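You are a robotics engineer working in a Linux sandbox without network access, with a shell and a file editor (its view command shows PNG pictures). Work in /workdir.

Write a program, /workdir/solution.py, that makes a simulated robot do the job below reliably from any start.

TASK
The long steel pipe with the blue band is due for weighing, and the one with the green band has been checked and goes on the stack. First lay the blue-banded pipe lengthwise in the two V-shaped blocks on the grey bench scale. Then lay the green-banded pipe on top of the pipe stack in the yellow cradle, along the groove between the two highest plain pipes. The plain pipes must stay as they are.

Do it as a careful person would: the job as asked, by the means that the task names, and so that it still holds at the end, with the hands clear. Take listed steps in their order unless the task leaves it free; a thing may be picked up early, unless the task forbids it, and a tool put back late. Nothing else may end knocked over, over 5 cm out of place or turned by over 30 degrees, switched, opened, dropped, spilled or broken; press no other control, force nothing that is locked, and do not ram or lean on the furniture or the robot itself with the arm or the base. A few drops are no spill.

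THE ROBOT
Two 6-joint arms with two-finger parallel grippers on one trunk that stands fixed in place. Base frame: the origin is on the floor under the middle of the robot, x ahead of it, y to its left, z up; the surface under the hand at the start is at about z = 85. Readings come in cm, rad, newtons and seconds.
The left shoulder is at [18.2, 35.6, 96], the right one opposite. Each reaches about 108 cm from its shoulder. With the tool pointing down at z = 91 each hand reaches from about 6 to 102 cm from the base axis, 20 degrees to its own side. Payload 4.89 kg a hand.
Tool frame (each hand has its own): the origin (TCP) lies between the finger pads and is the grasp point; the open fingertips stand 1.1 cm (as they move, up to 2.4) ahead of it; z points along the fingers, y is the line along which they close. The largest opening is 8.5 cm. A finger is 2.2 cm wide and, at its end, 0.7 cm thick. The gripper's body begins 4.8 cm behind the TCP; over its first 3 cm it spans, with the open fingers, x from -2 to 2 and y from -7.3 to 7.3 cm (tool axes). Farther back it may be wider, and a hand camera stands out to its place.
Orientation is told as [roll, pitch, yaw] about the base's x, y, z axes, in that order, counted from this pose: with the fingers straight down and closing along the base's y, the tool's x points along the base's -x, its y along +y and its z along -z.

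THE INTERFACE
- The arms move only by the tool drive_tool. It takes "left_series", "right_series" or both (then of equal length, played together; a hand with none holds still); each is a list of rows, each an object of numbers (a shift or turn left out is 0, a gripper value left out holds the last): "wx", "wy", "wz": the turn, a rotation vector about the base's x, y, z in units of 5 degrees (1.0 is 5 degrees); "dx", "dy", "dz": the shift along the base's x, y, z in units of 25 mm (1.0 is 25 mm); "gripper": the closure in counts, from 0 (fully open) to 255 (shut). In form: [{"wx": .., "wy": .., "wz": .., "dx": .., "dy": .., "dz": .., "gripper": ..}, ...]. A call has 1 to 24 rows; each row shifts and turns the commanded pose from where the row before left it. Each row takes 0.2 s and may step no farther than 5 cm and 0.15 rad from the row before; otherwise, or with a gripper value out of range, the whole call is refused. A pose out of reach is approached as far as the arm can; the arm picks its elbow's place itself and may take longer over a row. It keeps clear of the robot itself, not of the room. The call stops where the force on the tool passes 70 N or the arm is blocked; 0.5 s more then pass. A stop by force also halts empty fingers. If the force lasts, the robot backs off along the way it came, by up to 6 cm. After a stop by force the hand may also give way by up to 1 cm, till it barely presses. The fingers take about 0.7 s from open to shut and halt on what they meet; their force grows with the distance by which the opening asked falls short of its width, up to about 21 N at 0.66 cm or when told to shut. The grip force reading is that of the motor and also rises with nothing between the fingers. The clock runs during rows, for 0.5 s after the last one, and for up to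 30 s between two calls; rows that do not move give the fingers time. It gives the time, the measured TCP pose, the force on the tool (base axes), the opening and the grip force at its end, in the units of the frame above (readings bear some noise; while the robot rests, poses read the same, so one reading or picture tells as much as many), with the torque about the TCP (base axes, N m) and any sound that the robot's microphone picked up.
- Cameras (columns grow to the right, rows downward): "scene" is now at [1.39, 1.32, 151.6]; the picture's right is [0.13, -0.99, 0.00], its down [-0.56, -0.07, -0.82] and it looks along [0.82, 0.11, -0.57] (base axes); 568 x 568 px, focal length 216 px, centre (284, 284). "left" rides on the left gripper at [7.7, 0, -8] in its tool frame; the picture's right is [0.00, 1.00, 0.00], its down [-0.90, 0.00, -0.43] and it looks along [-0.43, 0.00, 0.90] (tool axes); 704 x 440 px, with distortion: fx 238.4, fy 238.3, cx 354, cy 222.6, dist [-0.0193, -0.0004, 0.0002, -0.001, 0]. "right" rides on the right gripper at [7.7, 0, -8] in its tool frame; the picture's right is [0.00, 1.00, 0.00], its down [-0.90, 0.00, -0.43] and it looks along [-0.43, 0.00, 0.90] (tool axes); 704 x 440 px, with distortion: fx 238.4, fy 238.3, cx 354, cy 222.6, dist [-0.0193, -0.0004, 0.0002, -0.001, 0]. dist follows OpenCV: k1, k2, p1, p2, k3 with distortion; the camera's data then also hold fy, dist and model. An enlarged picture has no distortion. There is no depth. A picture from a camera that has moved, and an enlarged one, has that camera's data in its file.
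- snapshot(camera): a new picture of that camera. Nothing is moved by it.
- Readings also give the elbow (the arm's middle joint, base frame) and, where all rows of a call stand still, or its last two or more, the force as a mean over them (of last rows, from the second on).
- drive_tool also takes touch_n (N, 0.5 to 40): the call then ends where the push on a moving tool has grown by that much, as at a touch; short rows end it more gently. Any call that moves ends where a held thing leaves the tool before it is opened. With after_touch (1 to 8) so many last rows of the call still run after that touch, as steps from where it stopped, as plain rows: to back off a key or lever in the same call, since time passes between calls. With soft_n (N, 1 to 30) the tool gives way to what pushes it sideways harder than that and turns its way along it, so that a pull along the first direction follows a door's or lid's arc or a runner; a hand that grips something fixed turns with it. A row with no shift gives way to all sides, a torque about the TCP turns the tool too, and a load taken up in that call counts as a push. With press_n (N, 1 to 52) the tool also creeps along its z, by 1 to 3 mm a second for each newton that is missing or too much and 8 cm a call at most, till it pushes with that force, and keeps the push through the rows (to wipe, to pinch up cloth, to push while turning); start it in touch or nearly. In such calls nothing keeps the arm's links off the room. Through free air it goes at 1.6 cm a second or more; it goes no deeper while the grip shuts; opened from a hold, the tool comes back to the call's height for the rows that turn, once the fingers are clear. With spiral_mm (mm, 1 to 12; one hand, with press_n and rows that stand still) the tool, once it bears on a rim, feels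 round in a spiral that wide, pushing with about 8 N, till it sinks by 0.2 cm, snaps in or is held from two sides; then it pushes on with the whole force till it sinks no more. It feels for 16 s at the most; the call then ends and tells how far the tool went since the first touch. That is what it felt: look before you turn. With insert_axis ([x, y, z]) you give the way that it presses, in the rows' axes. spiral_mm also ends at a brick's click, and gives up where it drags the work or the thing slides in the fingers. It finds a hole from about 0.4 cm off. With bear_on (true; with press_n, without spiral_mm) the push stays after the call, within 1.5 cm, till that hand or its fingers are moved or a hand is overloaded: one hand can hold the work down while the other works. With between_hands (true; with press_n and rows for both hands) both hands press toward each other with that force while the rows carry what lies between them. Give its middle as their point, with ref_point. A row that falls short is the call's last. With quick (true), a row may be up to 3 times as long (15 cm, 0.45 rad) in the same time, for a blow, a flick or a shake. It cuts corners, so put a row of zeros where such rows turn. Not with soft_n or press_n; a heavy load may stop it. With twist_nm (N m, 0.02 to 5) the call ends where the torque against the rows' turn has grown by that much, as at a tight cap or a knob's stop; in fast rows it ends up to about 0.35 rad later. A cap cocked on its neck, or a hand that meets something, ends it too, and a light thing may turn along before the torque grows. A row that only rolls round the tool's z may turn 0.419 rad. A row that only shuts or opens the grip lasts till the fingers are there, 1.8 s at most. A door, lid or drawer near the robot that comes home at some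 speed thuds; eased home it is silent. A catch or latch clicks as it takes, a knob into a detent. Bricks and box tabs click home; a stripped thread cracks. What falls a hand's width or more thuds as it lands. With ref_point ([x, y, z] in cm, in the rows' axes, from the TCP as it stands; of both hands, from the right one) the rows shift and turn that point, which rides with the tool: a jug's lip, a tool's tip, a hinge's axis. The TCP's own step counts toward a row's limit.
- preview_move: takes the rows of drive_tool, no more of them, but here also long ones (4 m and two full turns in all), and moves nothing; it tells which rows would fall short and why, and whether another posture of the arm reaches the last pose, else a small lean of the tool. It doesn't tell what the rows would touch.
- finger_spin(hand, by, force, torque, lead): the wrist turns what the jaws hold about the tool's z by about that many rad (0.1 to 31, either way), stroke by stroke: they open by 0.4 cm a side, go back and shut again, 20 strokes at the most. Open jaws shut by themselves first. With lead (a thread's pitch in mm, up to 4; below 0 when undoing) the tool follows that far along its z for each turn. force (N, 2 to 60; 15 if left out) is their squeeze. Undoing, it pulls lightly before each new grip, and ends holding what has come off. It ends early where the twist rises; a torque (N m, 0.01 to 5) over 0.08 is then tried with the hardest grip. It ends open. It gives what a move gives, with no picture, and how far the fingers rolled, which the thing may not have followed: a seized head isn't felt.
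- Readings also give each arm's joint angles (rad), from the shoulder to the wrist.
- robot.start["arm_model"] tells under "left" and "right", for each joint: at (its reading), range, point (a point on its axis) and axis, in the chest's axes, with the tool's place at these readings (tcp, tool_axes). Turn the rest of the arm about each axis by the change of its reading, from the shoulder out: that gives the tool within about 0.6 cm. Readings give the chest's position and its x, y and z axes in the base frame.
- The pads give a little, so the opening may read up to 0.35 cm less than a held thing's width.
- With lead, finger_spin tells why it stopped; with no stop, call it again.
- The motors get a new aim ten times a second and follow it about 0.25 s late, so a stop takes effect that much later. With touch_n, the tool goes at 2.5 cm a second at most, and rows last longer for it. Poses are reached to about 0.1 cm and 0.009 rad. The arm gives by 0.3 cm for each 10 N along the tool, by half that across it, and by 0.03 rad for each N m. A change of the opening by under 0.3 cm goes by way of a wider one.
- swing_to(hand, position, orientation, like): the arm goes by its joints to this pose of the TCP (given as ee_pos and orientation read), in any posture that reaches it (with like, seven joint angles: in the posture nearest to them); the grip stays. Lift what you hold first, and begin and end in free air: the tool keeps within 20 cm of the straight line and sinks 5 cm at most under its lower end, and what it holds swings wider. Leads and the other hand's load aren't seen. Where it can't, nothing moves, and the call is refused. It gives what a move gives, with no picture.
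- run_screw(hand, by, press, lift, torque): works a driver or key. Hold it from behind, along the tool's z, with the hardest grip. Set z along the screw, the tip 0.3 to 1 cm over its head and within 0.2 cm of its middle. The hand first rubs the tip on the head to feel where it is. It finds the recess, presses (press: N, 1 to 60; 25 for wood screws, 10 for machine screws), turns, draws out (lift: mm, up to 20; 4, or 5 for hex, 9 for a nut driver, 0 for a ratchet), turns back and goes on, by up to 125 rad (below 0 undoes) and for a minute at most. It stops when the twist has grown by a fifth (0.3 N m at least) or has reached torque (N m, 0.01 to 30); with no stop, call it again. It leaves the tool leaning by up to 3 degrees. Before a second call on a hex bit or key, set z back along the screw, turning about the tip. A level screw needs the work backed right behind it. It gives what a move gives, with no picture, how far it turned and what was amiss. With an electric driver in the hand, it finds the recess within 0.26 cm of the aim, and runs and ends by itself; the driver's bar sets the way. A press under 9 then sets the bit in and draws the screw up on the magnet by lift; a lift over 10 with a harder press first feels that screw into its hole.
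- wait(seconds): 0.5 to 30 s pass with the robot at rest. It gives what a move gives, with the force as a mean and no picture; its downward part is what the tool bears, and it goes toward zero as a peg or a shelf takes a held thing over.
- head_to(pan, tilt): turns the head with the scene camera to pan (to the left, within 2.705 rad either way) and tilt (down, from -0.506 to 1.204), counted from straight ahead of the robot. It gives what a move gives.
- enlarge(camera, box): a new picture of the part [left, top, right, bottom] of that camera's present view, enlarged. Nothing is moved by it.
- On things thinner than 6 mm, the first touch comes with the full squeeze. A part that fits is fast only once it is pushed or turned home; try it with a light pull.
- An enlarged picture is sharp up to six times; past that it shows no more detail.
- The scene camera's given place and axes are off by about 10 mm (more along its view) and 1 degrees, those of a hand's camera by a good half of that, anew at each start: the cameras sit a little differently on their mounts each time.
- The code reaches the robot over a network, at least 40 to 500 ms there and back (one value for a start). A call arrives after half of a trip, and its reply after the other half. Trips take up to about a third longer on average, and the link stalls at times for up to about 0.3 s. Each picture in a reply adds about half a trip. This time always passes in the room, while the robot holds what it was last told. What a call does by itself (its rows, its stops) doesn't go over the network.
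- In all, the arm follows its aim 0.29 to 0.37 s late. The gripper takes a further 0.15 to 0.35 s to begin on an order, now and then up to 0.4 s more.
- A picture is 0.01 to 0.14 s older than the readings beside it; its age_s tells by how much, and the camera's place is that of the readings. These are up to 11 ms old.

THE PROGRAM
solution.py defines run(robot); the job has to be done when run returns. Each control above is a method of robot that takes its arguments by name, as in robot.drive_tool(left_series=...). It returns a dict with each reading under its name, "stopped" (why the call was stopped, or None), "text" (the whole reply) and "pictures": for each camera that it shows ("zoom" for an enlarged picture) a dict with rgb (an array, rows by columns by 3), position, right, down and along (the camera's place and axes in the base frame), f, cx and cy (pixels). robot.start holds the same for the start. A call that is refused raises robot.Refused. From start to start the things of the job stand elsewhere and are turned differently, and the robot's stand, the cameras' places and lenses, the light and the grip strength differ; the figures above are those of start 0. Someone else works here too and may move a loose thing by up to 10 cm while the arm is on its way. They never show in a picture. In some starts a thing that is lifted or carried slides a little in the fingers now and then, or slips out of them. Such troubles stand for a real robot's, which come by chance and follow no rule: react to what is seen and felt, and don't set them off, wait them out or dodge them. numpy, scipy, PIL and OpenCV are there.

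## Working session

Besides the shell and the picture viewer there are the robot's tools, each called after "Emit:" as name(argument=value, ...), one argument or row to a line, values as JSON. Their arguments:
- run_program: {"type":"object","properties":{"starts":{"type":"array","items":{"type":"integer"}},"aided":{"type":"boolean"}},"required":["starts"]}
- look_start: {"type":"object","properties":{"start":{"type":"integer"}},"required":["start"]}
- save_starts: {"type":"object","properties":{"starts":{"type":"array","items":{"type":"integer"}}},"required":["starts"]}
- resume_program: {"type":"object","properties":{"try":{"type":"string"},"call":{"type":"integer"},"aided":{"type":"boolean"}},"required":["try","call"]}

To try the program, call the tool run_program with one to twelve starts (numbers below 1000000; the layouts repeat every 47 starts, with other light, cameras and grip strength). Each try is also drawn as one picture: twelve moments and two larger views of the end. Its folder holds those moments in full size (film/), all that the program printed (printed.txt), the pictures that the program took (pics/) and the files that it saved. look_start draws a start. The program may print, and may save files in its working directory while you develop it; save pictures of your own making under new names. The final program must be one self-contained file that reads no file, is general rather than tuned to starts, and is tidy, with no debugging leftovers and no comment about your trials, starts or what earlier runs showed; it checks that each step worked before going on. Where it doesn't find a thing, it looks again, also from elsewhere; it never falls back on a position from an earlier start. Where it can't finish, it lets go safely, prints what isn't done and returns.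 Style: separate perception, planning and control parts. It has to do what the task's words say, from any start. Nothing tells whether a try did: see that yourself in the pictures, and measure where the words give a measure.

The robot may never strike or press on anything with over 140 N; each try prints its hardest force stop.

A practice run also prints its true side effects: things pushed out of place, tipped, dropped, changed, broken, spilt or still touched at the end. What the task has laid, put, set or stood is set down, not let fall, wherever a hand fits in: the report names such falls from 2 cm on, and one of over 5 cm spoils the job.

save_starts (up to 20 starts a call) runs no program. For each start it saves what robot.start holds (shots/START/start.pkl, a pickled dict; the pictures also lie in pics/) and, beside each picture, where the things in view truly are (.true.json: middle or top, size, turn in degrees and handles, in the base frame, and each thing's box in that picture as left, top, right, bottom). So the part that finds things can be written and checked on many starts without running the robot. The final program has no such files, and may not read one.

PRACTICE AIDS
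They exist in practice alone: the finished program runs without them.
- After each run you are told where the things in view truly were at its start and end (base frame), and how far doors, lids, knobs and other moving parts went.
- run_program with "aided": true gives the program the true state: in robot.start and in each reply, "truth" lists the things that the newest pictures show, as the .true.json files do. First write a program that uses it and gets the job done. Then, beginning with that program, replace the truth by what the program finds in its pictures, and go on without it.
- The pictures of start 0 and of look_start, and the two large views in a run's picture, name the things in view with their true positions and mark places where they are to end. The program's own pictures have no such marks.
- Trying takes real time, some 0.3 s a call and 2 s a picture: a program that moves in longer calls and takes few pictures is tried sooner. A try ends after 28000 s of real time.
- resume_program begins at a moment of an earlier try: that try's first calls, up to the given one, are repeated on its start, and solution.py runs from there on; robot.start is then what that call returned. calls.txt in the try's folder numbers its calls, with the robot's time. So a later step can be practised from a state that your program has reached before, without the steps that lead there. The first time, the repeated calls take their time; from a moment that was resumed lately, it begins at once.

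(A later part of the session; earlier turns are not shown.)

Emit:
run_program(
  starts=[492,493,494,495,496,497,498,499,500,501,502,503],
)

```text
start 492: the program ran to its end; ended at 482 s after 194 calls; force stops 0; side effects: none; picture: runs/030_start492/film.png
truly, at the start (base frame, cm): blue-marked steel pipe middle [75.8, 45.0, 110.9], turned -90.0 degrees; scale cradle top [65.0, -45.5, 92.3], turned -90.0 degrees; green-marked steel pipe middle [75.9, -25.0, 94.4], turned 90.0 degrees; pipe stack top top [76.0, 45.0, 107.1], turned -90.0 degrees; gauge anvil middle [52.0, -25.0, 93.0], slid to -0.0 (shut 0.0, open 6.2)
truly, at the end (base frame, cm): blue-marked steel pipe middle [64.6, -45.5, 96.2], turned 90.0 degrees; scale cradle top [65.0, -45.5, 92.3], turned -90.0 degrees; green-marked steel pipe middle [76.2, 45.0, 111.0], turned -90.0 degrees; scale power key middle [50.5, -62.0, 89.6], slid to -0.0 (shut 0.0, open 0.4); tare key middle [50.5, -58.0, 89.6], slid to -0.0 (shut 0.0, open 0.4)
truly, parts that move: gauge anvil slides from 0 (shut) to 62 (open) mm: -0 at the start, -0 to -0 on the way, -0 at the end; tare key slides from 0 (shut) to 4 (open) mm: -0 at the start, -0 to -0 on the way, -0 at the end; scale power key slides from 0 (shut) to 4 (open) mm: -0 at the start, -0 to -0 on the way, -0 at the end; gauge power key slides from 0 (shut) to 4 (open) mm: -0 at the start, -0 to -0 on the way, -0 at the end; degreaser spray trigger turns from 0 (shut) to 20 (open) degrees: -0 at the start, -0 to -0 on the way, -0 at the end; left bench drawer slides from 0 (shut) to 340 (open) mm: 0 at the start, 0 to 0 on the way, 0 at the end; deburrer hood turns from 0 (shut) to 100 (open) degrees: -0 at the start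, -0 to -0 on the way, -0 at the end; deburrer switch turns from -9 (shut) to 9 (open) degrees: -9 at the start, -9 to -9 on the way, -9 at the end
Done: the blue pipe lies in the scale's V-blocks and the green one on the stack.

start 493: the program ran to its end; ended at 546 s after 237 calls; force stops 1, the hardest at 70 N; side effects: none; picture: runs/030_start493/film.png
truly, at the start (base frame, cm): blue-marked steel pipe middle [75.8, 45.0, 110.9], turned -90.0 degrees; scale cradle top [90.9, -45.5, 92.3], turned -90.0 degrees; green-marked steel pipe middle [79.8, -25.0, 94.4], turned -90.0 degrees; pipe stack top top [76.0, 45.0, 107.1], turned -90.0 degrees; gauge anvil middle [52.0, -25.0, 93.0], slid to -0.0 (shut 0.0, open 6.2)
truly, at the end (base frame, cm): blue-marked steel pipe middle [87.0, -45.5, 96.2], turned 90.0 degrees; scale cradle top [90.9, -45.5, 92.3], turned -90.0 degrees; green-marked steel pipe middle [76.1, 45.0, 111.0], turned 90.0 degrees
truly, parts that move: gauge anvil slides from 0 (shut) to 62 (open) mm: -0 at the start, -0 to -0 on the way, -0 at the end; gauge power key slides from 0 (shut) to 4 (open) mm: -0 at the start, -0 to -0 on the way, -0 at the end; tare key slides from 0 (shut) to 4 (open) mm: -0 at the start, -0 to -0 on the way, -0 at the end; scale power key slides from 0 (shut) to 4 (open) mm: -0 at the start, -0 to -0 on the way, -0 at the end; left bench drawer slides from 0 (shut) to 340 (open) mm: 0 at the start, 0 to 0 on the way, 0 at the end; deburrer hood turns from 0 (shut) to 100 (open) degrees: -0 at the start, -0 to -0 on the way, -0 at the end; degreaser spray trigger turns from 0 (shut) to 20 (open) degrees: -0 at the start, -0 to -0 on the way, -0 at the end; wire wheel turns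 from 0 (shut) to 360 (open) degrees: 0 at the start, 0 to 0 on the way, 0 at the end
Done: the blue pipe lies in the scale's V-blocks and the green one on the stack.

start 494: the program ran to its end; ended at 532 s after 214 calls; force stops 0; side effects: none; picture: runs/030_start494/film.png
truly, at the start (base frame, cm): blue-marked steel pipe middle [75.8, 40.0, 110.9], turned -90.0 degrees; scale cradle top [57.8, -50.5, 92.3], turned -90.0 degrees; green-marked steel pipe middle [79.7, -33.8, 92.6], turned -98.0 degrees; pipe stack top top [76.0, 40.0, 107.1], turned -90.0 degrees; gauge anvil middle [52.0, -30.0, 93.0], slid to -0.0 (shut 0.0, open 6.2)
truly, at the end (base frame, cm): blue-marked steel pipe middle [57.3, -50.5, 96.2], turned 90.0 degrees; scale cradle top [57.8, -50.5, 92.3], turned -90.0 degrees; green-marked steel pipe middle [75.7, 40.0, 111.0], turned 90.0 degrees; tare key middle [43.3, -63.0, 89.6], slid to -0.0 (shut 0.0, open 0.4); scale power key middle [43.3, -67.0, 89.6], slid to -0.0 (shut 0.0, open 0.4); bench scale middle [55.8, -57.0, 89.6], turned -90.0 degrees
truly, parts that move: gauge anvil slides from 0 (shut) to 62 (open) mm: -0 at the start, -0 to -0 on the way, -0 at the end; tare key slides from 0 (shut) to 4 (open) mm: -0 at the start, -0 to -0 on the way, -0 at the end; gauge power key slides from 0 (shut) to 4 (open) mm: -0 at the start, -0 to -0 on the way, -0 at the end; scale power key slides from 0 (shut) to 4 (open) mm: -0 at the start, -0 to -0 on the way, -0 at the end; degreaser spray trigger turns from 0 (shut) to 20 (open) degrees: -0 at the start, -0 to -0 on the way, -0 at the end; left bench drawer slides from 0 (shut) to 340 (open) mm: 0 at the start, 0 to 0 on the way, 0 at the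 end; right bench drawer slides from 0 (shut) to 340 (open) mm: 0 at the start, 0 to 0 on the way, 0 at the end; deburrer hood turns from 0 (shut) to 100 (open) degrees: -0 at the start, -0 to -0 on the way, -0 at the end
Done: the blue pipe lies in the scale's V-blocks and the green one on the stack.

start 495: the program ran to its end; ended at 491 s after 191 calls; force stops 0; side effects: none; picture: runs/030_start495/film.png
truly, at the start (base frame, cm): blue-marked steel pipe middle [75.8, 45.0, 110.9], turned -90.0 degrees; scale cradle top [65.8, -45.5, 92.3], turned -90.0 degrees; green-marked steel pipe middle [79.8, -25.0, 94.4], turned -90.0 degrees; pipe stack top top [76.0, 45.0, 107.1], turned -90.0 degrees
truly, at the end (base frame, cm): blue-marked steel pipe middle [65.6, -45.5, 96.2], turned 90.0 degrees; scale cradle top [65.8, -45.5, 92.3], turned -90.0 degrees; green-marked steel pipe middle [75.8, 45.0, 111.0], turned 90.0 degrees; scale power key middle [51.3, -62.0, 89.6], slid to -0.0 (shut 0.0, open 0.4); tare key middle [51.3, -58.0, 89.6], slid to -0.0 (shut 0.0, open 0.4)
truly, parts that move: gauge anvil slides from 0 (shut) to 62 (open) mm: -0 at the start, -0 to -0 on the way, -0 at the end; tare key slides from 0 (shut) to 4 (open) mm: -0 at the start, -0 to -0 on the way, -0 at the end; scale power key slides from 0 (shut) to 4 (open) mm: -0 at the start, -0 to -0 on the way, -0 at the end; gauge power key slides from 0 (shut) to 4 (open) mm: -0 at the start, -0 to -0 on the way, -0 at the end; degreaser spray trigger turns from 0 (shut) to 20 (open) degrees: -0 at the start, -0 to -0 on the way, -0 at the end; left bench drawer slides from 0 (shut) to 340 (open) mm: 0 at the start, 0 to 0 on the way, 0 at the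 end; deburrer hood turns from 0 (shut) to 100 (open) degrees: -0 at the start, -0 to -0 on the way, -0 at the end; deburrer switch turns from -9 (shut) to 9 (open) degrees: -9 at the start, -9 to -9 on the way, -9 at the end
Done: the blue pipe lies in the scale's V-blocks and the green one on the stack.

start 496: the program ran to its end; ended at 528 s after 218 calls; force stops 0; side effects: none; picture: runs/030_start496/film.png
truly, at the start (base frame, cm): blue-marked steel pipe middle [75.8, 45.0, 110.9], turned -90.0 degrees; scale cradle top [86.6, -45.5, 92.3], turned -90.0 degrees; green-marked steel pipe middle [79.8, -25.0, 94.4], turned -90.0 degrees; pipe stack top top [76.0, 45.0, 107.1], turned -90.0 degrees; gauge anvil middle [52.0, -25.0, 93.0], slid to -0.0 (shut 0.0, open 6.2)
truly, at the end (base frame, cm): blue-marked steel pipe middle [87.1, -45.5, 96.2], turned 90.0 degrees; scale cradle top [86.6, -45.5, 92.3], turned -90.0 degrees; green-marked steel pipe middle [75.9, 45.0, 111.0], turned 90.0 degrees
truly, parts that move: gauge anvil slides from 0 (shut) to 62 (open) mm: -0 at the start, -0 to -0 on the way, -0 at the end; gauge power key slides from 0 (shut) to 4 (open) mm: -0 at the start, -0 to -0 on the way, -0 at the end; tare key slides from 0 (shut) to 4 (open) mm: -0 at the start, -0 to -0 on the way, -0 at the end; scale power key slides from 0 (shut) to 4 (open) mm: -0 at the start, -0 to -0 on the way, -0 at the end; deburrer hood turns from 0 (shut) to 100 (open) degrees: -0 at the start, -0 to -0 on the way, -0 at the end; degreaser spray trigger turns from 0 (shut) to 20 (open) degrees: -0 at the start, -0 to -0 on the way, -0 at the end; wire wheel turns from 0 (shut) to 360 (open) degrees: 0 at the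 start, 0 to 0 on the way, 0 at the end; left bench drawer slides from 0 (shut) to 340 (open) mm: 0 at the start, 0 to 0 on the way, 0 at the end
Done: the blue pipe lies in the scale's V-blocks and the green one on the stack.

start 497: the program ran to its end; ended at 586 s after 230 calls; force stops 0; side effects: none; picture: runs/030_start497/film.png
truly, at the start (base frame, cm): blue-marked steel pipe middle [75.8, 40.0, 110.9], turned -90.0 degrees; scale cradle top [78.2, -50.5, 92.3], turned -90.0 degrees; green-marked steel pipe middle [78.1, -30.0, 94.4], turned 90.0 degrees; pipe stack top top [76.0, 40.0, 107.1], turned -90.0 degrees
truly, at the end (base frame, cm): blue-marked steel pipe middle [77.9, -50.5, 96.2], turned 90.0 degrees; scale cradle top [78.2, -50.5, 92.3], turned -90.0 degrees; green-marked steel pipe middle [76.0, 40.0, 110.9], turned -90.0 degrees
truly, parts that move: gauge anvil slides from 0 (shut) to 62 (open) mm: -0 at the start, -0 to -0 on the way, -0 at the end; gauge power key slides from 0 (shut) to 4 (open) mm: -0 at the start, -0 to -0 on the way, -0 at the end; tare key slides from 0 (shut) to 4 (open) mm: -0 at the start, -0 to -0 on the way, -0 at the end; scale power key slides from 0 (shut) to 4 (open) mm: -0 at the start, -0 to -0 on the way, -0 at the end; degreaser spray trigger turns from 0 (shut) to 20 (open) degrees: -0 at the start, -0 to -0 on the way, -0 at the end; left bench drawer slides from 0 (shut) to 340 (open) mm: 0 at the start, 0 to 0 on the way, 0 at the end; deburrer hood turns from 0 (shut) to 100 (open) degrees: -0 at the start, -0 to -0 on the way, -0 at the end; wire wheel turns from 0 (shut) to 360 (open) degrees: 0 at the start, 0 to 0 on the way, 0 at the end
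Done: the blue pipe lies in the scale's V-blocks and the green one on the stack.

start 498: the program ran to its end; ended at 557 s after 252 calls; force stops 0; side effects: none; picture: runs/030_start498/film.png
truly, at the start (base frame, cm): blue-marked steel pipe middle [75.8, 45.0, 110.9], turned -90.0 degrees; scale cradle top [78.0, -45.5, 92.3], turned -90.0 degrees; green-marked steel pipe middle [79.3, -26.5, 95.5], turned 95.0 degrees; pipe stack top top [76.0, 45.0, 107.1], turned -90.0 degrees
truly, at the end (base frame, cm): blue-marked steel pipe middle [78.2, -45.5, 96.2], turned 90.0 degrees; scale cradle top [78.0, -45.5, 92.3], turned -90.0 degrees; green-marked steel pipe middle [76.0, 45.0, 111.0], turned -90.0 degrees
truly, parts that move: gauge anvil slides from 0 (shut) to 62 (open) mm: -0 at the start, -0 to -0 on the way, -0 at the end; tare key slides from 0 (shut) to 4 (open) mm: -0 at the start, -0 to -0 on the way, -0 at the end; scale power key slides from 0 (shut) to 4 (open) mm: -0 at the start, -0 to -0 on the way, -0 at the end; gauge power key slides from 0 (shut) to 4 (open) mm: -0 at the start, -0 to -0 on the way, -0 at the end; left bench drawer slides from 0 (shut) to 340 (open) mm: 0 at the start, 0 to 0 on the way, 0 at the end; deburrer hood turns from 0 (shut) to 100 (open) degrees: -0 at the start, -0 to -0 on the way, -0 at the end; wire wheel turns from 0 (shut) to 360 (open) degrees: 0 at the start, 0 to 0 on the way, 0 at the end; degreaser spray trigger turns from 0 (shut) to 20 (open) degrees: -0 at the start, -0 to -0 on the way, -0 at the end
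Looking again: the fingers did not get round the pipe.
Done: the blue pipe lies in the scale's V-blocks and the green one on the stack.

start 499: the program ran to its end; ended at 539 s after 224 calls; force stops 0; side effects: none; picture: runs/030_start499/film.png
truly, at the start (base frame, cm): blue-marked steel pipe middle [75.8, 40.0, 110.9], turned -90.0 degrees; scale cradle top [78.5, -50.5, 92.3], turned -90.0 degrees; green-marked steel pipe middle [79.8, -30.0, 94.4], turned -90.0 degrees; pipe stack top top [76.0, 40.0, 107.1], turned -90.0 degrees; gauge anvil middle [52.0, -30.0, 93.0], slid to -0.0 (shut 0.0, open 6.2)
truly, at the end (base frame, cm): blue-marked steel pipe middle [78.5, -50.5, 96.2], turned 90.0 degrees; green-marked steel pipe middle [75.8, 40.0, 110.9], turned 90.0 degrees
truly, parts that move: gauge anvil slides from 0 (shut) to 62 (open) mm: -0 at the start, -0 to -0 on the way, -0 at the end; tare key slides from 0 (shut) to 4 (open) mm: -0 at the start, -0 to -0 on the way, -0 at the end; scale power key slides from 0 (shut) to 4 (open) mm: -0 at the start, -0 to -0 on the way, -0 at the end; gauge power key slides from 0 (shut) to 4 (open) mm: -0 at the start, -0 to -0 on the way, -0 at the end; degreaser spray trigger turns from 0 (shut) to 20 (open) degrees: -0 at the start, -0 to -0 on the way, -0 at the end; left bench drawer slides from 0 (shut) to 340 (open) mm: 0 at the start, 0 to 0 on the way, 0 at the end; deburrer hood turns from 0 (shut) to 100 (open) degrees: -0 at the start, -0 to -0 on the way, -0 at the end; wire wheel turns from 0 (shut) to 360 (open) degrees: 0 at the start, 0 to 0 on the way, 0 at the end
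Done: the blue pipe lies in the scale's V-blocks and the green one on the stack.

start 500: the program ran to its end; ended at 601 s after 229 calls; force stops 0; side effects: none; picture: runs/030_start500/film.png
truly, at the start (base frame, cm): blue-marked steel pipe middle [75.8, 45.0, 110.9], turned -90.0 degrees; scale cradle top [74.0, -50.0, 92.3], turned -90.0 degrees; green-marked steel pipe middle [79.7, -29.1, 92.7], turned -110.0 degrees; pipe stack top top [76.0, 45.0, 107.1], turned -90.0 degrees; gauge anvil middle [52.0, -25.0, 93.0], slid to -0.0 (shut 0.0, open 6.2)
truly, at the end (base frame, cm): blue-marked steel pipe middle [73.4, -50.0, 96.2], turned 90.0 degrees; scale cradle top [74.0, -50.0, 92.3], turned -90.0 degrees; green-marked steel pipe middle [75.9, 45.0, 111.0], turned 90.0 degrees; tare key middle [59.5, -62.5, 89.6], slid to -0.0 (shut 0.0, open 0.4); scale power key middle [59.5, -66.5, 89.6], slid to -0.0 (shut 0.0, open 0.4)
truly, parts that move: gauge anvil slides from 0 (shut) to 62 (open) mm: -0 at the start, -0 to -0 on the way, -0 at the end; tare key slides from 0 (shut) to 4 (open) mm: -0 at the start, -0 to -0 on the way, -0 at the end; gauge power key slides from 0 (shut) to 4 (open) mm: -0 at the start, -0 to -0 on the way, -0 at the end; scale power key slides from 0 (shut) to 4 (open) mm: -0 at the start, -0 to -0 on the way, -0 at the end; degreaser spray trigger turns from 0 (shut) to 20 (open) degrees: -0 at the start, -0 to -0 on the way, -0 at the end; left bench drawer slides from 0 (shut) to 340 (open) mm: 0 at the start, 0 to 0 on the way, 0 at the end; deburrer hood turns from 0 (shut) to 100 (open) degrees: -0 at the start, -0 to -0 on the way, -0 at the end; deburrer switch turns from -9 (shut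) to 9 (open) degrees: -9 at the start, -9 to -9 on the way, -9 at the end
Done: the blue pipe lies in the scale's V-blocks and the green one on the stack.

start 501: the program ran to its end; ended at 521 s after 207 calls; force stops 0; side effects: none; picture: runs/030_start501/film.png
truly, at the start (base frame, cm): blue-marked steel pipe middle [75.8, 45.0, 110.9], turned -90.0 degrees; scale cradle top [54.7, -45.5, 92.3], turned -90.0 degrees; green-marked steel pipe middle [72.3, -27.4, 90.6], turned -171.0 degrees; pipe stack top top [76.0, 45.0, 107.1], turned -90.0 degrees; gauge anvil middle [52.0, -25.0, 93.0], slid to -0.0 (shut 0.0, open 6.2)
truly, at the end (base frame, cm): blue-marked steel pipe middle [54.5, -45.5, 96.2], turned 90.0 degrees; scale cradle top [54.7, -45.5, 92.3], turned -90.0 degrees; green-marked steel pipe middle [76.2, 45.0, 110.9], turned 90.0 degrees; scale power key middle [40.3, -62.0, 89.6], slid to -0.0 (shut 0.0, open 0.4); tare key middle [40.3, -58.0, 89.6], slid to -0.0 (shut 0.0, open 0.4); bench scale middle [52.8, -52.0, 89.6], turned -90.0 degrees
truly, parts that move: gauge anvil slides from 0 (shut) to 62 (open) mm: -0 at the start, -0 to -0 on the way, -0 at the end; tare key slides from 0 (shut) to 4 (open) mm: -0 at the start, -0 to -0 on the way, -0 at the end; scale power key slides from 0 (shut) to 4 (open) mm: -0 at the start, -0 to -0 on the way, -0 at the end; deburrer hood turns from 0 (shut) to 100 (open) degrees: -0 at the start, -0 to -0 on the way, -0 at the end; gauge power key slides from 0 (shut) to 4 (open) mm: -0 at the start, -0 to -0 on the way, -0 at the end; degreaser spray trigger turns from 0 (shut) to 20 (open) degrees: -0 at the start, -0 to -0 on the way, -0 at the end;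 left bench drawer slides from 0 (shut) to 340 (open) mm: 0 at the start, 0 to 0 on the way, 0 at the end; right bench drawer slides from 0 (shut) to 340 (open) mm: 0 at the start, 0 to 0 on the way, 0 at the end
Done: the blue pipe lies in the scale's V-blocks and the green one on the stack.

start 502: the program ran to its end; ended at 537 s after 199 calls; force stops 0; side effects: none; picture: runs/030_start502/film.png
truly, at the start (base frame, cm): blue-marked steel pipe middle [75.8, 50.0, 110.9], turned -90.0 degrees; scale cradle top [54.7, -40.5, 92.3], turned -90.0 degrees; green-marked steel pipe middle [79.8, -20.0, 94.4], turned -90.0 degrees; pipe stack top top [76.0, 50.0, 107.1], turned -90.0 degrees; gauge anvil middle [52.0, -20.0, 93.0], slid to -0.0 (shut 0.0, open 6.2)
truly, at the end (base frame, cm): blue-marked steel pipe middle [54.5, -40.5, 96.2], turned 90.0 degrees; scale cradle top [54.7, -40.5, 92.3], turned -90.0 degrees; green-marked steel pipe middle [76.1, 50.0, 110.9], turned 90.0 degrees; scale power key middle [40.2, -57.0, 89.6], slid to -0.0 (shut 0.0, open 0.4); tare key middle [40.2, -53.0, 89.6], slid to -0.0 (shut 0.0, open 0.4); bench scale middle [52.7, -47.0, 89.6], turned -90.0 degrees
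truly, parts that move: gauge anvil slides from 0 (shut) to 62 (open) mm: -0 at the start, -0 to -0 on the way, -0 at the end; tare key slides from 0 (shut) to 4 (open) mm: -0 at the start, -0 to -0 on the way, -0 at the end; scale power key slides from 0 (shut) to 4 (open) mm: -0 at the start, -0 to -0 on the way, -0 at the end; gauge power key slides from 0 (shut) to 4 (open) mm: -0 at the start, -0 to -0 on the way, -0 at the end; deburrer hood turns from 0 (shut) to 100 (open) degrees: -0 at the start, -0 to -0 on the way, -0 at the end; degreaser spray trigger turns from 0 (shut) to 20 (open) degrees: -0 at the start, -0 to -0 on the way, -0 at the end; left bench drawer slides from 0 (shut) to 340 (open) mm: 0 at the start, 0 to 0 on the way, 0 at the end; right bench drawer slides from 0 (shut) to 340 (open) mm: 0 at the start, 0 to 0 on the way, 0 at the end
Done: the blue pipe lies in the scale's V-blocks and the green one on the stack.

start 503: the program ran to its end; ended at 630 s after 263 calls; force stops 3, the hardest at 70 N; side effects: none; picture: runs/030_start503/film.png
truly, at the start (base frame, cm): blue-marked steel pipe middle [75.8, 50.0, 110.9], turned -90.0 degrees; scale cradle top [74.0, -49.0, 92.3], turned -90.0 degrees; green-marked steel pipe middle [76.3, -20.0, 94.4], turned -90.0 degrees; pipe stack top top [76.0, 50.0, 107.1], turned -90.0 degrees; gauge anvil middle [52.0, -20.0, 93.0], slid to -0.0 (shut 0.0, open 6.2)
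truly, at the end (base frame, cm): blue-marked steel pipe middle [74.8, -49.0, 96.2], turned 90.0 degrees; scale cradle top [74.0, -49.0, 92.3], turned -90.0 degrees; green-marked steel pipe middle [76.1, 50.0, 110.9], turned 90.0 degrees; tare key middle [59.5, -61.5, 89.6], slid to -0.0 (shut 0.0, open 0.4); scale power key middle [59.5, -65.5, 89.6], slid to -0.0 (shut 0.0, open 0.4); steel pipe middle [76.2, 53.8, 104.4], turned -90.0 degrees
truly, parts that move: gauge anvil slides from 0 (shut) to 62 (open) mm: -0 at the start, -0 to -0 on the way, -0 at the end; tare key slides from 0 (shut) to 4 (open) mm: -0 at the start, -0 to -0 on the way, -0 at the end; scale power key slides from 0 (shut) to 4 (open) mm: -0 at the start, -0 to -0 on the way, -0 at the end; gauge power key slides from 0 (shut) to 4 (open) mm: -0 at the start, -0 to -0 on the way, -0 at the end; deburrer hood turns from 0 (shut) to 100 (open) degrees: -0 at the start, -0 to -0 on the way, -0 at the end; degreaser spray trigger turns from 0 (shut) to 20 (open) degrees: -0 at the start, -0 to -0 on the way, -0 at the end; left bench drawer slides from 0 (shut) to 340 (open) mm: 0 at the start, 0 to 0 on the way, 0 at the end; deburrer switch turns from -9 (shut) to 9 (open) degrees: -9 at the start, -9 to -9 on the way, -9 at the end
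Looking again: the pipe slipped out of a hand.
Done: the blue pipe lies in the scale's V-blocks and the green one on the stack.
```

```bash
cd /workdir; cmp solution.py clean_029.py && echo unchanged
```

```text
unchanged
```

Emit:
run_program(
  starts=[504,505,506,507,508,509,510,511,512,513,514,515],
)

```text
start 504: the program ran to its end; ended at 515 s after 201 calls; force stops 0; side effects: none; picture: runs/031_start504/film.png
truly, at the start (base frame, cm): blue-marked steel pipe middle [80.8, 45.0, 110.9], turned -90.0 degrees; scale cradle top [61.8, -45.5, 92.3], turned -90.0 degrees; green-marked steel pipe middle [84.8, -25.0, 94.4], turned -90.0 degrees; gauge anvil middle [57.0, -25.0, 93.0], slid to -0.0 (shut 0.0, open 6.2)
truly, at the end (base frame, cm): blue-marked steel pipe middle [61.4, -45.5, 96.2], turned 90.0 degrees; scale cradle top [61.8, -45.5, 92.3], turned -90.0 degrees; green-marked steel pipe middle [80.5, 45.0, 111.0], turned 90.0 degrees; scale power key middle [47.3, -62.0, 89.6], slid to -0.0 (shut 0.0, open 0.4); tare key middle [47.3, -58.0, 89.6], slid to -0.0 (shut 0.0, open 0.4)
truly, parts that move: gauge anvil slides from 0 (shut) to 62 (open) mm: -0 at the start, -0 to -0 on the way, -0 at the end; tare key slides from 0 (shut) to 4 (open) mm: -0 at the start, -0 to -0 on the way, -0 at the end; scale power key slides from 0 (shut) to 4 (open) mm: -0 at the start, -0 to -0 on the way, -0 at the end; gauge power key slides from 0 (shut) to 4 (open) mm: -0 at the start, -0 to -0 on the way, -0 at the end; left bench drawer slides from 0 (shut) to 340 (open) mm: 0 at the start, 0 to 0 on the way, 0 at the end; right bench drawer slides from 0 (shut) to 340 (open) mm: 0 at the start, 0 to 0 on the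 way, 0 at the end; deburrer hood turns from 0 (shut) to 100 (open) degrees: -0 at the start, -0 to -0 on the way, -0 at the end; deburrer switch turns from -9 (shut) to 9 (open) degrees: -9 at the start, -9 to -9 on the way, -9 at the end
Done: the blue pipe lies in the scale's V-blocks and the green one on the stack.

start 505: the program ran to its end; ended at 580 s after 223 calls; force stops 0; side effects: none; picture: runs/031_start505/film.png
truly, at the start (base frame, cm): blue-marked steel pipe middle [75.8, 45.0, 110.9], turned -90.0 degrees; scale cradle top [74.0, -49.7, 92.3], turned -90.0 degrees; green-marked steel pipe middle [75.8, -23.0, 95.2], turned 100.0 degrees; pipe stack top top [76.0, 45.0, 107.1], turned -90.0 degrees
truly, at the end (base frame, cm): blue-marked steel pipe middle [74.3, -49.7, 96.2], turned 90.0 degrees; scale cradle top [74.0, -49.7, 92.3], turned -90.0 degrees; green-marked steel pipe middle [75.9, 45.0, 111.0], turned -90.0 degrees; tare key middle [59.5, -62.2, 89.6], slid to -0.0 (shut 0.0, open 0.4); scale power key middle [59.5, -66.2, 89.6], slid to -0.0 (shut 0.0, open 0.4)
truly, parts that move: gauge anvil slides from 0 (shut) to 62 (open) mm: -0 at the start, -0 to -0 on the way, -0 at the end; tare key slides from 0 (shut) to 4 (open) mm: -0 at the start, -0 to -0 on the way, -0 at the end; gauge power key slides from 0 (shut) to 4 (open) mm: -0 at the start, -0 to -0 on the way, -0 at the end; scale power key slides from 0 (shut) to 4 (open) mm: -0 at the start, -0 to -0 on the way, -0 at the end; degreaser spray trigger turns from 0 (shut) to 20 (open) degrees: -0 at the start, -0 to -0 on the way, -0 at the end; left bench drawer slides from 0 (shut) to 340 (open) mm: 0 at the start, 0 to 0 on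 the way, 0 at the end; deburrer hood turns from 0 (shut) to 100 (open) degrees: -0 at the start, -0 to -0 on the way, -0 at the end; deburrer switch turns from -9 (shut) to 9 (open) degrees: -9 at the start, -9 to -9 on the way, -9 at the end
Done: the blue pipe lies in the scale's V-blocks and the green one on the stack.

start 506: the program ran to its end; ended at 577 s after 229 calls; force stops 0; side effects: none; picture: runs/031_start506/film.png
truly, at the start (base frame, cm): blue-marked steel pipe middle [75.8, 45.0, 110.9], turned -90.0 degrees; scale cradle top [79.5, -45.5, 92.3], turned -90.0 degrees; green-marked steel pipe middle [76.6, -25.0, 94.4], turned -90.0 degrees; pipe stack top top [76.0, 45.0, 107.1], turned -90.0 degrees; gauge anvil middle [52.0, -25.0, 93.0], slid to -0.0 (shut 0.0, open 6.2)
truly, at the end (base frame, cm): blue-marked steel pipe middle [79.3, -45.5, 96.2], turned 90.0 degrees; green-marked steel pipe middle [75.8, 45.0, 111.0], turned 90.0 degrees
truly, parts that move: gauge anvil slides from 0 (shut) to 62 (open) mm: -0 at the start, -0 to -0 on the way, -0 at the end; tare key slides from 0 (shut) to 4 (open) mm: -0 at the start, -0 to -0 on the way, -0 at the end; scale power key slides from 0 (shut) to 4 (open) mm: -0 at the start, -0 to -0 on the way, -0 at the end; gauge power key slides from 0 (shut) to 4 (open) mm: -0 at the start, -0 to -0 on the way, -0 at the end; left bench drawer slides from 0 (shut) to 340 (open) mm: 0 at the start, 0 to 0 on the way, 0 at the end; deburrer hood turns from 0 (shut) to 100 (open) degrees: -0 at the start, -0 to -0 on the way, -0 at the end; wire wheel turns from 0 (shut) to 360 (open) degrees: 0 at the start, 0 to 0 on the way, 0 at the end; degreaser spray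 trigger turns from 0 (shut) to 20 (open) degrees: -0 at the start, -0 to -0 on the way, -0 at the end
Done: the blue pipe lies in the scale's V-blocks and the green one on the stack.

start 507: the program ran to its end; ended at 610 s after 238 calls; force stops 0; side effects: none; picture: runs/031_start507/film.png
truly, at the start (base frame, cm): blue-marked steel pipe middle [75.8, 40.0, 110.9], turned -90.0 degrees; scale cradle top [81.2, -50.5, 92.3], turned -90.0 degrees; green-marked steel pipe middle [79.8, -30.0, 94.4], turned -90.0 degrees; pipe stack top top [76.0, 40.0, 107.1], turned -90.0 degrees; gauge anvil middle [52.0, -30.0, 93.0], slid to -0.0 (shut 0.0, open 6.2)
truly, at the end (base frame, cm): blue-marked steel pipe middle [80.9, -50.5, 96.2], turned 90.0 degrees; scale cradle top [81.2, -50.5, 92.3], turned -90.0 degrees; green-marked steel pipe middle [76.2, 40.0, 110.9], turned 90.0 degrees
truly, parts that move: gauge anvil slides from 0 (shut) to 62 (open) mm: -0 at the start, -0 to -0 on the way, -0 at the end; gauge power key slides from 0 (shut) to 4 (open) mm: -0 at the start, -0 to -0 on the way, -0 at the end; tare key slides from 0 (shut) to 4 (open) mm: -0 at the start, -0 to -0 on the way, -0 at the end; scale power key slides from 0 (shut) to 4 (open) mm: -0 at the start, -0 to -0 on the way, -0 at the end; degreaser spray trigger turns from 0 (shut) to 20 (open) degrees: -0 at the start, -0 to -0 on the way, -0 at the end; left bench drawer slides from 0 (shut) to 340 (open) mm: 0 at the start, 0 to 0 on the way, 0 at the end; deburrer hood turns from 0 (shut) to 100 (open) degrees: -0 at the start, -0 to -0 on the way, -0 at the end; wire wheel turns from 0 (shut) to 360 (open) degrees: 0 at the start, 0 to 0 on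 the way, 0 at the end
Done: the blue pipe lies in the scale's V-blocks and the green one on the stack.

start 508: the program ran to its end; ended at 413 s after 167 calls; force stops 0; side effects: none; picture: runs/031_start508/film.png
truly, at the start (base frame, cm): blue-marked steel pipe middle [75.8, 50.0, 110.9], turned -90.0 degrees; scale cradle top [87.5, -40.5, 92.3], turned -90.0 degrees; green-marked steel pipe middle [77.9, -20.0, 94.4], turned 90.0 degrees; pipe stack top top [76.0, 50.0, 107.1], turned -90.0 degrees; gauge anvil middle [52.0, -20.0, 93.0], slid to -0.0 (shut 0.0, open 6.2)
truly, at the end (base frame, cm): blue-marked steel pipe middle [86.9, -40.5, 96.2], turned 90.0 degrees; scale cradle top [87.5, -40.5, 92.3], turned -90.0 degrees; green-marked steel pipe middle [47.1, 15.9, 88.8], turned 2.0 degrees; pipe stack top top [76.0, 50.0, 107.1], turned -90.0 degrees
truly, parts that move: gauge anvil slides from 0 (shut) to 62 (open) mm: -0 at the start, -0 to -0 on the way, -0 at the end; tare key slides from 0 (shut) to 4 (open) mm: -0 at the start, -0 to -0 on the way, -0 at the end; scale power key slides from 0 (shut) to 4 (open) mm: -0 at the start, -0 to -0 on the way, -0 at the end; gauge power key slides from 0 (shut) to 4 (open) mm: -0 at the start, -0 to -0 on the way, -0 at the end; deburrer hood turns from 0 (shut) to 100 (open) degrees: -0 at the start, -0 to -0 on the way, -0 at the end; left bench drawer slides from 0 (shut) to 340 (open) mm: 0 at the start, 0 to 0 on the way, 0 at the end; degreaser spray trigger turns from 0 (shut) to 20 (open) degrees: -0 at the start, -0 to -0 on the way, -0 at the end; wire wheel turns from 0 (shut) to 360 (open) degrees: 0 at the start, 0 to 0 on the way, 0 at the end
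Looking again: an arm was stopped on its way.
Looking again: an arm was stopped on its way.
Looking again: an arm was stopped on its way.
Looking again: an arm was stopped on its way.
Not done: the green pipe is not on the stack, because an arm was stopped on its way.

start 509: the program ran to its end; ended at 614 s after 228 calls; force stops 0; side effects: none; picture: runs/031_start509/film.png
truly, at the start (base frame, cm): blue-marked steel pipe middle [80.8, 40.0, 110.9], turned -90.0 degrees; scale cradle top [83.0, -50.5, 92.3], turned -90.0 degrees; green-marked steel pipe middle [84.9, -30.0, 94.4], turned -90.0 degrees
truly, at the end (base frame, cm): blue-marked steel pipe middle [83.1, -50.5, 96.2], turned 90.0 degrees; green-marked steel pipe middle [81.0, 40.0, 110.9], turned 90.0 degrees
truly, parts that move: gauge anvil slides from 0 (shut) to 62 (open) mm: -0 at the start, -0 to -0 on the way, -0 at the end; tare key slides from 0 (shut) to 4 (open) mm: -0 at the start, -0 to -0 on the way, -0 at the end; gauge power key slides from 0 (shut) to 4 (open) mm: -0 at the start, -0 to -0 on the way, -0 at the end; scale power key slides from 0 (shut) to 4 (open) mm: -0 at the start, -0 to -0 on the way, -0 at the end; left bench drawer slides from 0 (shut) to 340 (open) mm: 0 at the start, 0 to 0 on the way, 0 at the end; deburrer hood turns from 0 (shut) to 100 (open) degrees: -0 at the start, -0 to -0 on the way, -0 at the end; wire wheel turns from 0 (shut) to 360 (open) degrees: 0 at the start, 0 to 0 on the way, 0 at the end; degreaser spray trigger turns from 0 (shut) to 20 (open) degrees: -0 at the start, -0 to -0 on the way, -0 at the end
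Done: the blue pipe lies in the scale's V-blocks and the green one on the stack.

start 510: the program ran to its end; ended at 619 s after 267 calls; force stops 0; side effects: none; picture: runs/031_start510/film.png
truly, at the start (base frame, cm): blue-marked steel pipe middle [75.8, 40.0, 110.9], turned -90.0 degrees; scale cradle top [56.4, -51.6, 92.3], turned -93.0 degrees; green-marked steel pipe middle [79.6, -45.2, 88.8], turned -108.0 degrees; pipe stack top top [76.0, 40.0, 107.1], turned -90.0 degrees; gauge anvil middle [52.0, -30.0, 93.0], slid to -0.0 (shut 0.0, open 6.2)
truly, at the end (base frame, cm): blue-marked steel pipe middle [56.0, -51.6, 96.2], turned 87.0 degrees; scale cradle top [56.4, -51.6, 92.3], turned -93.0 degrees; green-marked steel pipe middle [76.1, 40.0, 110.9], turned 90.0 degrees; tare key middle [41.2, -63.3, 89.6], slid to -0.0 (shut 0.0, open 0.4); scale power key middle [41.0, -67.3, 89.6], slid to -0.0 (shut 0.0, open 0.4); bench scale middle [54.0, -58.0, 89.6], turned -93.0 degrees
truly, parts that move: gauge anvil slides from 0 (shut) to 62 (open) mm: -0 at the start, -0 to -0 on the way, -0 at the end; gauge power key slides from 0 (shut) to 4 (open) mm: -0 at the start, -0 to -0 on the way, -0 at the end; tare key slides from 0 (shut) to 4 (open) mm: -0 at the start, -0 to -0 on the way, -0 at the end; scale power key slides from 0 (shut) to 4 (open) mm: -0 at the start, -0 to -0 on the way, -0 at the end; degreaser spray trigger turns from 0 (shut) to 20 (open) degrees: -0 at the start, -0 to -0 on the way, -0 at the end; deburrer hood turns from 0 (shut) to 100 (open) degrees: -0 at the start, -0 to -0 on the way, -0 at the end; wire wheel turns from 0 (shut) to 360 (open) degrees: 0 at the start, 0 to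 0 on the way, 0 at the end; deburrer switch turns from -9 (shut) to 9 (open) degrees: -9 at the start, -9 to -9 on the way, -9 at the end
Done: the blue pipe lies in the scale's V-blocks and the green one on the stack.

start 511: the program ran to its end; ended at 588 s after 229 calls; force stops 0; side effects: none; picture: runs/031_start511/film.png
truly, at the start (base frame, cm): blue-marked steel pipe middle [75.8, 45.0, 110.9], turned -90.0 degrees; scale cradle top [79.2, -45.5, 92.3], turned -90.0 degrees; green-marked steel pipe middle [79.8, -25.0, 94.4], turned -90.0 degrees; pipe stack top top [76.0, 45.0, 107.1], turned -90.0 degrees; gauge anvil middle [52.0, -25.0, 93.0], slid to -0.0 (shut 0.0, open 6.2)
truly, at the end (base frame, cm): blue-marked steel pipe middle [79.3, -45.5, 96.2], turned 90.0 degrees; scale cradle top [79.2, -45.5, 92.3], turned -90.0 degrees; green-marked steel pipe middle [76.0, 45.0, 110.9], turned 90.0 degrees
truly, parts that move: gauge anvil slides from 0 (shut) to 62 (open) mm: -0 at the start, -0 to -0 on the way, -0 at the end; tare key slides from 0 (shut) to 4 (open) mm: -0 at the start, -0 to -0 on the way, -0 at the end; scale power key slides from 0 (shut) to 4 (open) mm: -0 at the start, -0 to -0 on the way, -0 at the end; gauge power key slides from 0 (shut) to 4 (open) mm: -0 at the start, -0 to -0 on the way, -0 at the end; left bench drawer slides from 0 (shut) to 340 (open) mm: 0 at the start, 0 to 0 on the way, 0 at the end; deburrer hood turns from 0 (shut) to 100 (open) degrees: -0 at the start, -0 to -0 on the way, -0 at the end; wire wheel turns from 0 (shut) to 360 (open) degrees: 0 at the start, 0 to 0 on the way, 0 at the end; degreaser spray trigger turns from 0 (shut) to 20 (open) degrees: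 -0 at the start, -0 to -0 on the way, -0 at the end
Done: the blue pipe lies in the scale's V-blocks and the green one on the stack.

start 512: the program ran to its end; ended at 553 s after 223 calls; force stops 0; side effects: none; picture: runs/031_start512/film.png
truly, at the start (base frame, cm): blue-marked steel pipe middle [80.8, 45.0, 110.9], turned -90.0 degrees; scale cradle top [84.0, -45.5, 92.3], turned -90.0 degrees; green-marked steel pipe middle [84.8, -25.0, 94.4], turned -90.0 degrees; gauge anvil middle [57.0, -25.0, 93.0], slid to -0.0 (shut 0.0, open 6.2)
truly, at the end (base frame, cm): blue-marked steel pipe middle [83.8, -45.5, 96.2], turned 90.0 degrees; scale cradle top [84.0, -45.5, 92.3], turned -90.0 degrees; green-marked steel pipe middle [80.9, 45.0, 111.0], turned 90.0 degrees
truly, parts that move: gauge anvil slides from 0 (shut) to 62 (open) mm: -0 at the start, -0 to -0 on the way, -0 at the end; tare key slides from 0 (shut) to 4 (open) mm: -0 at the start, -0 to -0 on the way, -0 at the end; scale power key slides from 0 (shut) to 4 (open) mm: -0 at the start, -0 to -0 on the way, -0 at the end; gauge power key slides from 0 (shut) to 4 (open) mm: -0 at the start, -0 to -0 on the way, -0 at the end; left bench drawer slides from 0 (shut) to 340 (open) mm: 0 at the start, 0 to 0 on the way, 0 at the end; deburrer hood turns from 0 (shut) to 100 (open) degrees: -0 at the start, -0 to -0 on the way, -0 at the end; wire wheel turns from 0 (shut) to 360 (open) degrees: 0 at the start, 0 to 0 on the way, 0 at the end; degreaser spray trigger turns from 0 (shut) to 20 (open) degrees: -0 at the start, -0 to -0 on the way, -0 at the end
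Done: the blue pipe lies in the scale's V-blocks and the green one on the stack.

start 513: the program ran to its end; ended at 527 s after 222 calls; force stops 1, the hardest at 70 N; side effects: none; picture: runs/031_start513/film.png
truly, at the start (base frame, cm): blue-marked steel pipe middle [80.8, 50.0, 110.9], turned -90.0 degrees; scale cradle top [79.0, -46.2, 92.3], turned -90.0 degrees; green-marked steel pipe middle [84.8, -20.0, 94.4], turned -90.0 degrees; pipe stack top top [81.0, 50.0, 107.1], turned -90.0 degrees; gauge anvil middle [57.0, -20.0, 93.0], slid to -0.0 (shut 0.0, open 6.2)
truly, at the end (base frame, cm): blue-marked steel pipe middle [79.4, -46.2, 96.2], turned 90.0 degrees; scale cradle top [79.0, -46.2, 92.3], turned -90.0 degrees; green-marked steel pipe middle [80.8, 50.0, 110.9], turned 90.0 degrees
truly, parts that move: gauge anvil slides from 0 (shut) to 62 (open) mm: -0 at the start, -0 to -0 on the way, -0 at the end; tare key slides from 0 (shut) to 4 (open) mm: -0 at the start, -0 to -0 on the way, -0 at the end; scale power key slides from 0 (shut) to 4 (open) mm: -0 at the start, -0 to -0 on the way, -0 at the end; gauge power key slides from 0 (shut) to 4 (open) mm: -0 at the start, -0 to -0 on the way, -0 at the end; deburrer hood turns from 0 (shut) to 100 (open) degrees: -0 at the start, -0 to -0 on the way, -0 at the end; left bench drawer slides from 0 (shut) to 340 (open) mm: 0 at the start, 0 to 0 on the way, 0 at the end; deburrer switch turns from -9 (shut) to 9 (open) degrees: -9 at the start, -9 to -9 on the way, -9 at the end; wire wheel turns from 0 (shut) to 360 (open) degrees: 0 at the start, 0 to 0 on the way, 0 at the end
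Done: the blue pipe lies in the scale's V-blocks and the green one on the stack.

start 514: the program ran to its end; ended at 568 s after 233 calls; force stops 0; side effects: none; picture: runs/031_start514/film.png
truly, at the start (base frame, cm): blue-marked steel pipe middle [75.8, 45.0, 110.9], turned -90.0 degrees; scale cradle top [90.0, -45.5, 92.3], turned -90.0 degrees; green-marked steel pipe middle [76.9, -25.0, 94.4], turned -90.0 degrees; pipe stack top top [76.0, 45.0, 107.1], turned -90.0 degrees; gauge anvil middle [52.0, -25.0, 93.0], slid to -0.0 (shut 0.0, open 6.2)
truly, at the end (base frame, cm): blue-marked steel pipe middle [87.1, -45.5, 96.2], turned 90.0 degrees; scale cradle top [90.0, -45.5, 92.3], turned -90.0 degrees; green-marked steel pipe middle [76.2, 45.0, 111.0], turned 90.0 degrees
truly, parts that move: gauge anvil slides from 0 (shut) to 62 (open) mm: -0 at the start, -0 to -0 on the way, -0 at the end; gauge power key slides from 0 (shut) to 4 (open) mm: -0 at the start, -0 to -0 on the way, -0 at the end; tare key slides from 0 (shut) to 4 (open) mm: -0 at the start, -0 to -0 on the way, -0 at the end; scale power key slides from 0 (shut) to 4 (open) mm: -0 at the start, -0 to -0 on the way, -0 at the end; left bench drawer slides from 0 (shut) to 340 (open) mm: 0 at the start, 0 to 0 on the way, 0 at the end; deburrer hood turns from 0 (shut) to 100 (open) degrees: -0 at the start, -0 to -0 on the way, -0 at the end; degreaser spray trigger turns from 0 (shut) to 20 (open) degrees: -0 at the start, -0 to -0 on the way, -0 at the end; wire wheel turns from 0 (shut) to 360 (open) degrees: 0 at the start, 0 to 0 on the way, 0 at the end
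Done: the blue pipe lies in the scale's V-blocks and the green one on the stack.

start 515: the program ran to its end; ended at 497 s after 200 calls; force stops 0; side effects: none; picture: runs/031_start515/film.png
truly, at the start (base frame, cm): blue-marked steel pipe middle [75.8, 45.0, 110.9], turned -90.0 degrees; scale cradle top [74.0, -41.0, 92.3], turned -90.0 degrees; green-marked steel pipe middle [79.8, -25.0, 94.4], turned -90.0 degrees; pipe stack top top [76.0, 45.0, 107.1], turned -90.0 degrees; gauge anvil middle [52.0, -25.0, 93.0], slid to -0.0 (shut 0.0, open 6.2)
truly, at the end (base frame, cm): blue-marked steel pipe middle [74.1, -41.0, 96.2], turned 90.0 degrees; green-marked steel pipe middle [75.9, 45.0, 111.0], turned 90.0 degrees; scale power key middle [59.5, -57.5, 89.6], slid to -0.0 (shut 0.0, open 0.4); tare key middle [59.5, -53.5, 89.6], slid to -0.0 (shut 0.0, open 0.4)
truly, parts that move: gauge anvil slides from 0 (shut) to 62 (open) mm: -0 at the start, -0 to -0 on the way, -0 at the end; tare key slides from 0 (shut) to 4 (open) mm: -0 at the start, -0 to -0 on the way, -0 at the end; scale power key slides from 0 (shut) to 4 (open) mm: -0 at the start, -0 to -0 on the way, -0 at the end; gauge power key slides from 0 (shut) to 4 (open) mm: -0 at the start, -0 to -0 on the way, -0 at the end; left bench drawer slides from 0 (shut) to 340 (open) mm: 0 at the start, 0 to 0 on the way, 0 at the end; deburrer hood turns from 0 (shut) to 100 (open) degrees: -0 at the start, -0 to -0 on the way, -0 at the end; degreaser spray trigger turns from 0 (shut) to 20 (open) degrees: -0 at the start, -0 to -0 on the way, -0 at the end; wire wheel turns from 0 (shut) to 360 (open) degrees: 0 at the start, 0 to 0 on the way, 0 at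 the end
Done: the blue pipe lies in the scale's V-blocks and the green one on the stack.
```

```bash
cd /workdir; ls; cmp solution.py clean_029.py && echo same; wc -l src/*; tail -60 runs/031_start508/calls.txt; cat runs/031_start508/printed.txt
```

```text
a.py
clean_020.py
clean_026.py
clean_029.py
data
dbg.py
dev.py
e1.py
e2.py
e3.py
e4.py
e5.py
e6.py
final.py
geo.py
hold.py
kin.py
last.sh
lib.py
mk.sh
mont.py
moved.py
pics
runs
shots
slips.py
solution.py
src
src_020
src_026
src_029
start0
surv.py
t1.py
t10.py
t11.py
t2.py
t3.py
t4.py
t5.py
t6.py
t7.py
t8.py
t9.py
tr.py
x_depth.py
xlib.py
same
  161 src/10_head.py
  135 src/20_view.py
  141 src/25_find.py
  120 src/30_arm.py
   70 src/35_route.py
   70 src/38_site.py
  201 src/40_plan.py
   92 src/60_body.py
  217 src/65_hold.py
   62 src/70_eyes.py
  249 src/80_job.py
 1518 total
108 274.3 s drive_tool
109 275.7 s drive_tool
110 277.7 s drive_tool
111 280.7 s drive_tool
112 283.3 s drive_tool
113 287.6 s drive_tool
114 287.8 s snapshot
115 290.9 s drive_tool
116 291.1 s snapshot
117 294.3 s drive_tool
118 294.4 s snapshot
119 297.6 s drive_tool
120 297.8 s snapshot
121 301.6 s drive_tool
122 301.7 s snapshot
123 304.9 s drive_tool
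124 305.1 s snapshot
125 317.1 s drive_tool
126 318.7 s drive_tool
127 320.5 s drive_tool
128 325.9 s drive_tool
129 327.3 s drive_tool
130 332.9 s drive_tool
131 334.3 s drive_tool
132 336.9 s drive_tool
133 338.3 s drive_tool
134 341.4 s drive_tool
135 343.1 s drive_tool
136 345.3 s drive_tool
137 346.6 s drive_tool
138 348.4 s drive_tool
139 351.5 s drive_tool
140 354.3 s drive_tool
141 356.3 s drive_tool
142 357.7 s drive_tool
143 359.1 s drive_tool
144 360.6 s drive_tool
145 362.0 s drive_tool
146 363.4 s drive_tool
147 366.1 s drive_tool
148 369.8 s drive_tool
149 372.4 s drive_tool
150 378.4 s drive_tool
151 382.8 s drive_tool
152 382.9 s snapshot
153 385.1 s drive_tool
154 387.8 s drive_tool
155 388.0 s snapshot
156 390.1 s drive_tool
157 392.8 s drive_tool
158 392.9 s snapshot
159 395.1 s drive_tool
160 398.0 s drive_tool
161 398.1 s snapshot
162 400.3 s drive_tool
163 403.0 s drive_tool
164 403.1 s snapshot
165 405.5 s drive_tool
166 411.1 s drive_tool
167 413.3 s drive_tool
Looking again: an arm was stopped on its way.
Looking again: an arm was stopped on its way.
Looking again: an arm was stopped on its way.
Looking again: an arm was stopped on its way.
Not done: the green pipe is not on the stack, because an arm was stopped on its way.
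```

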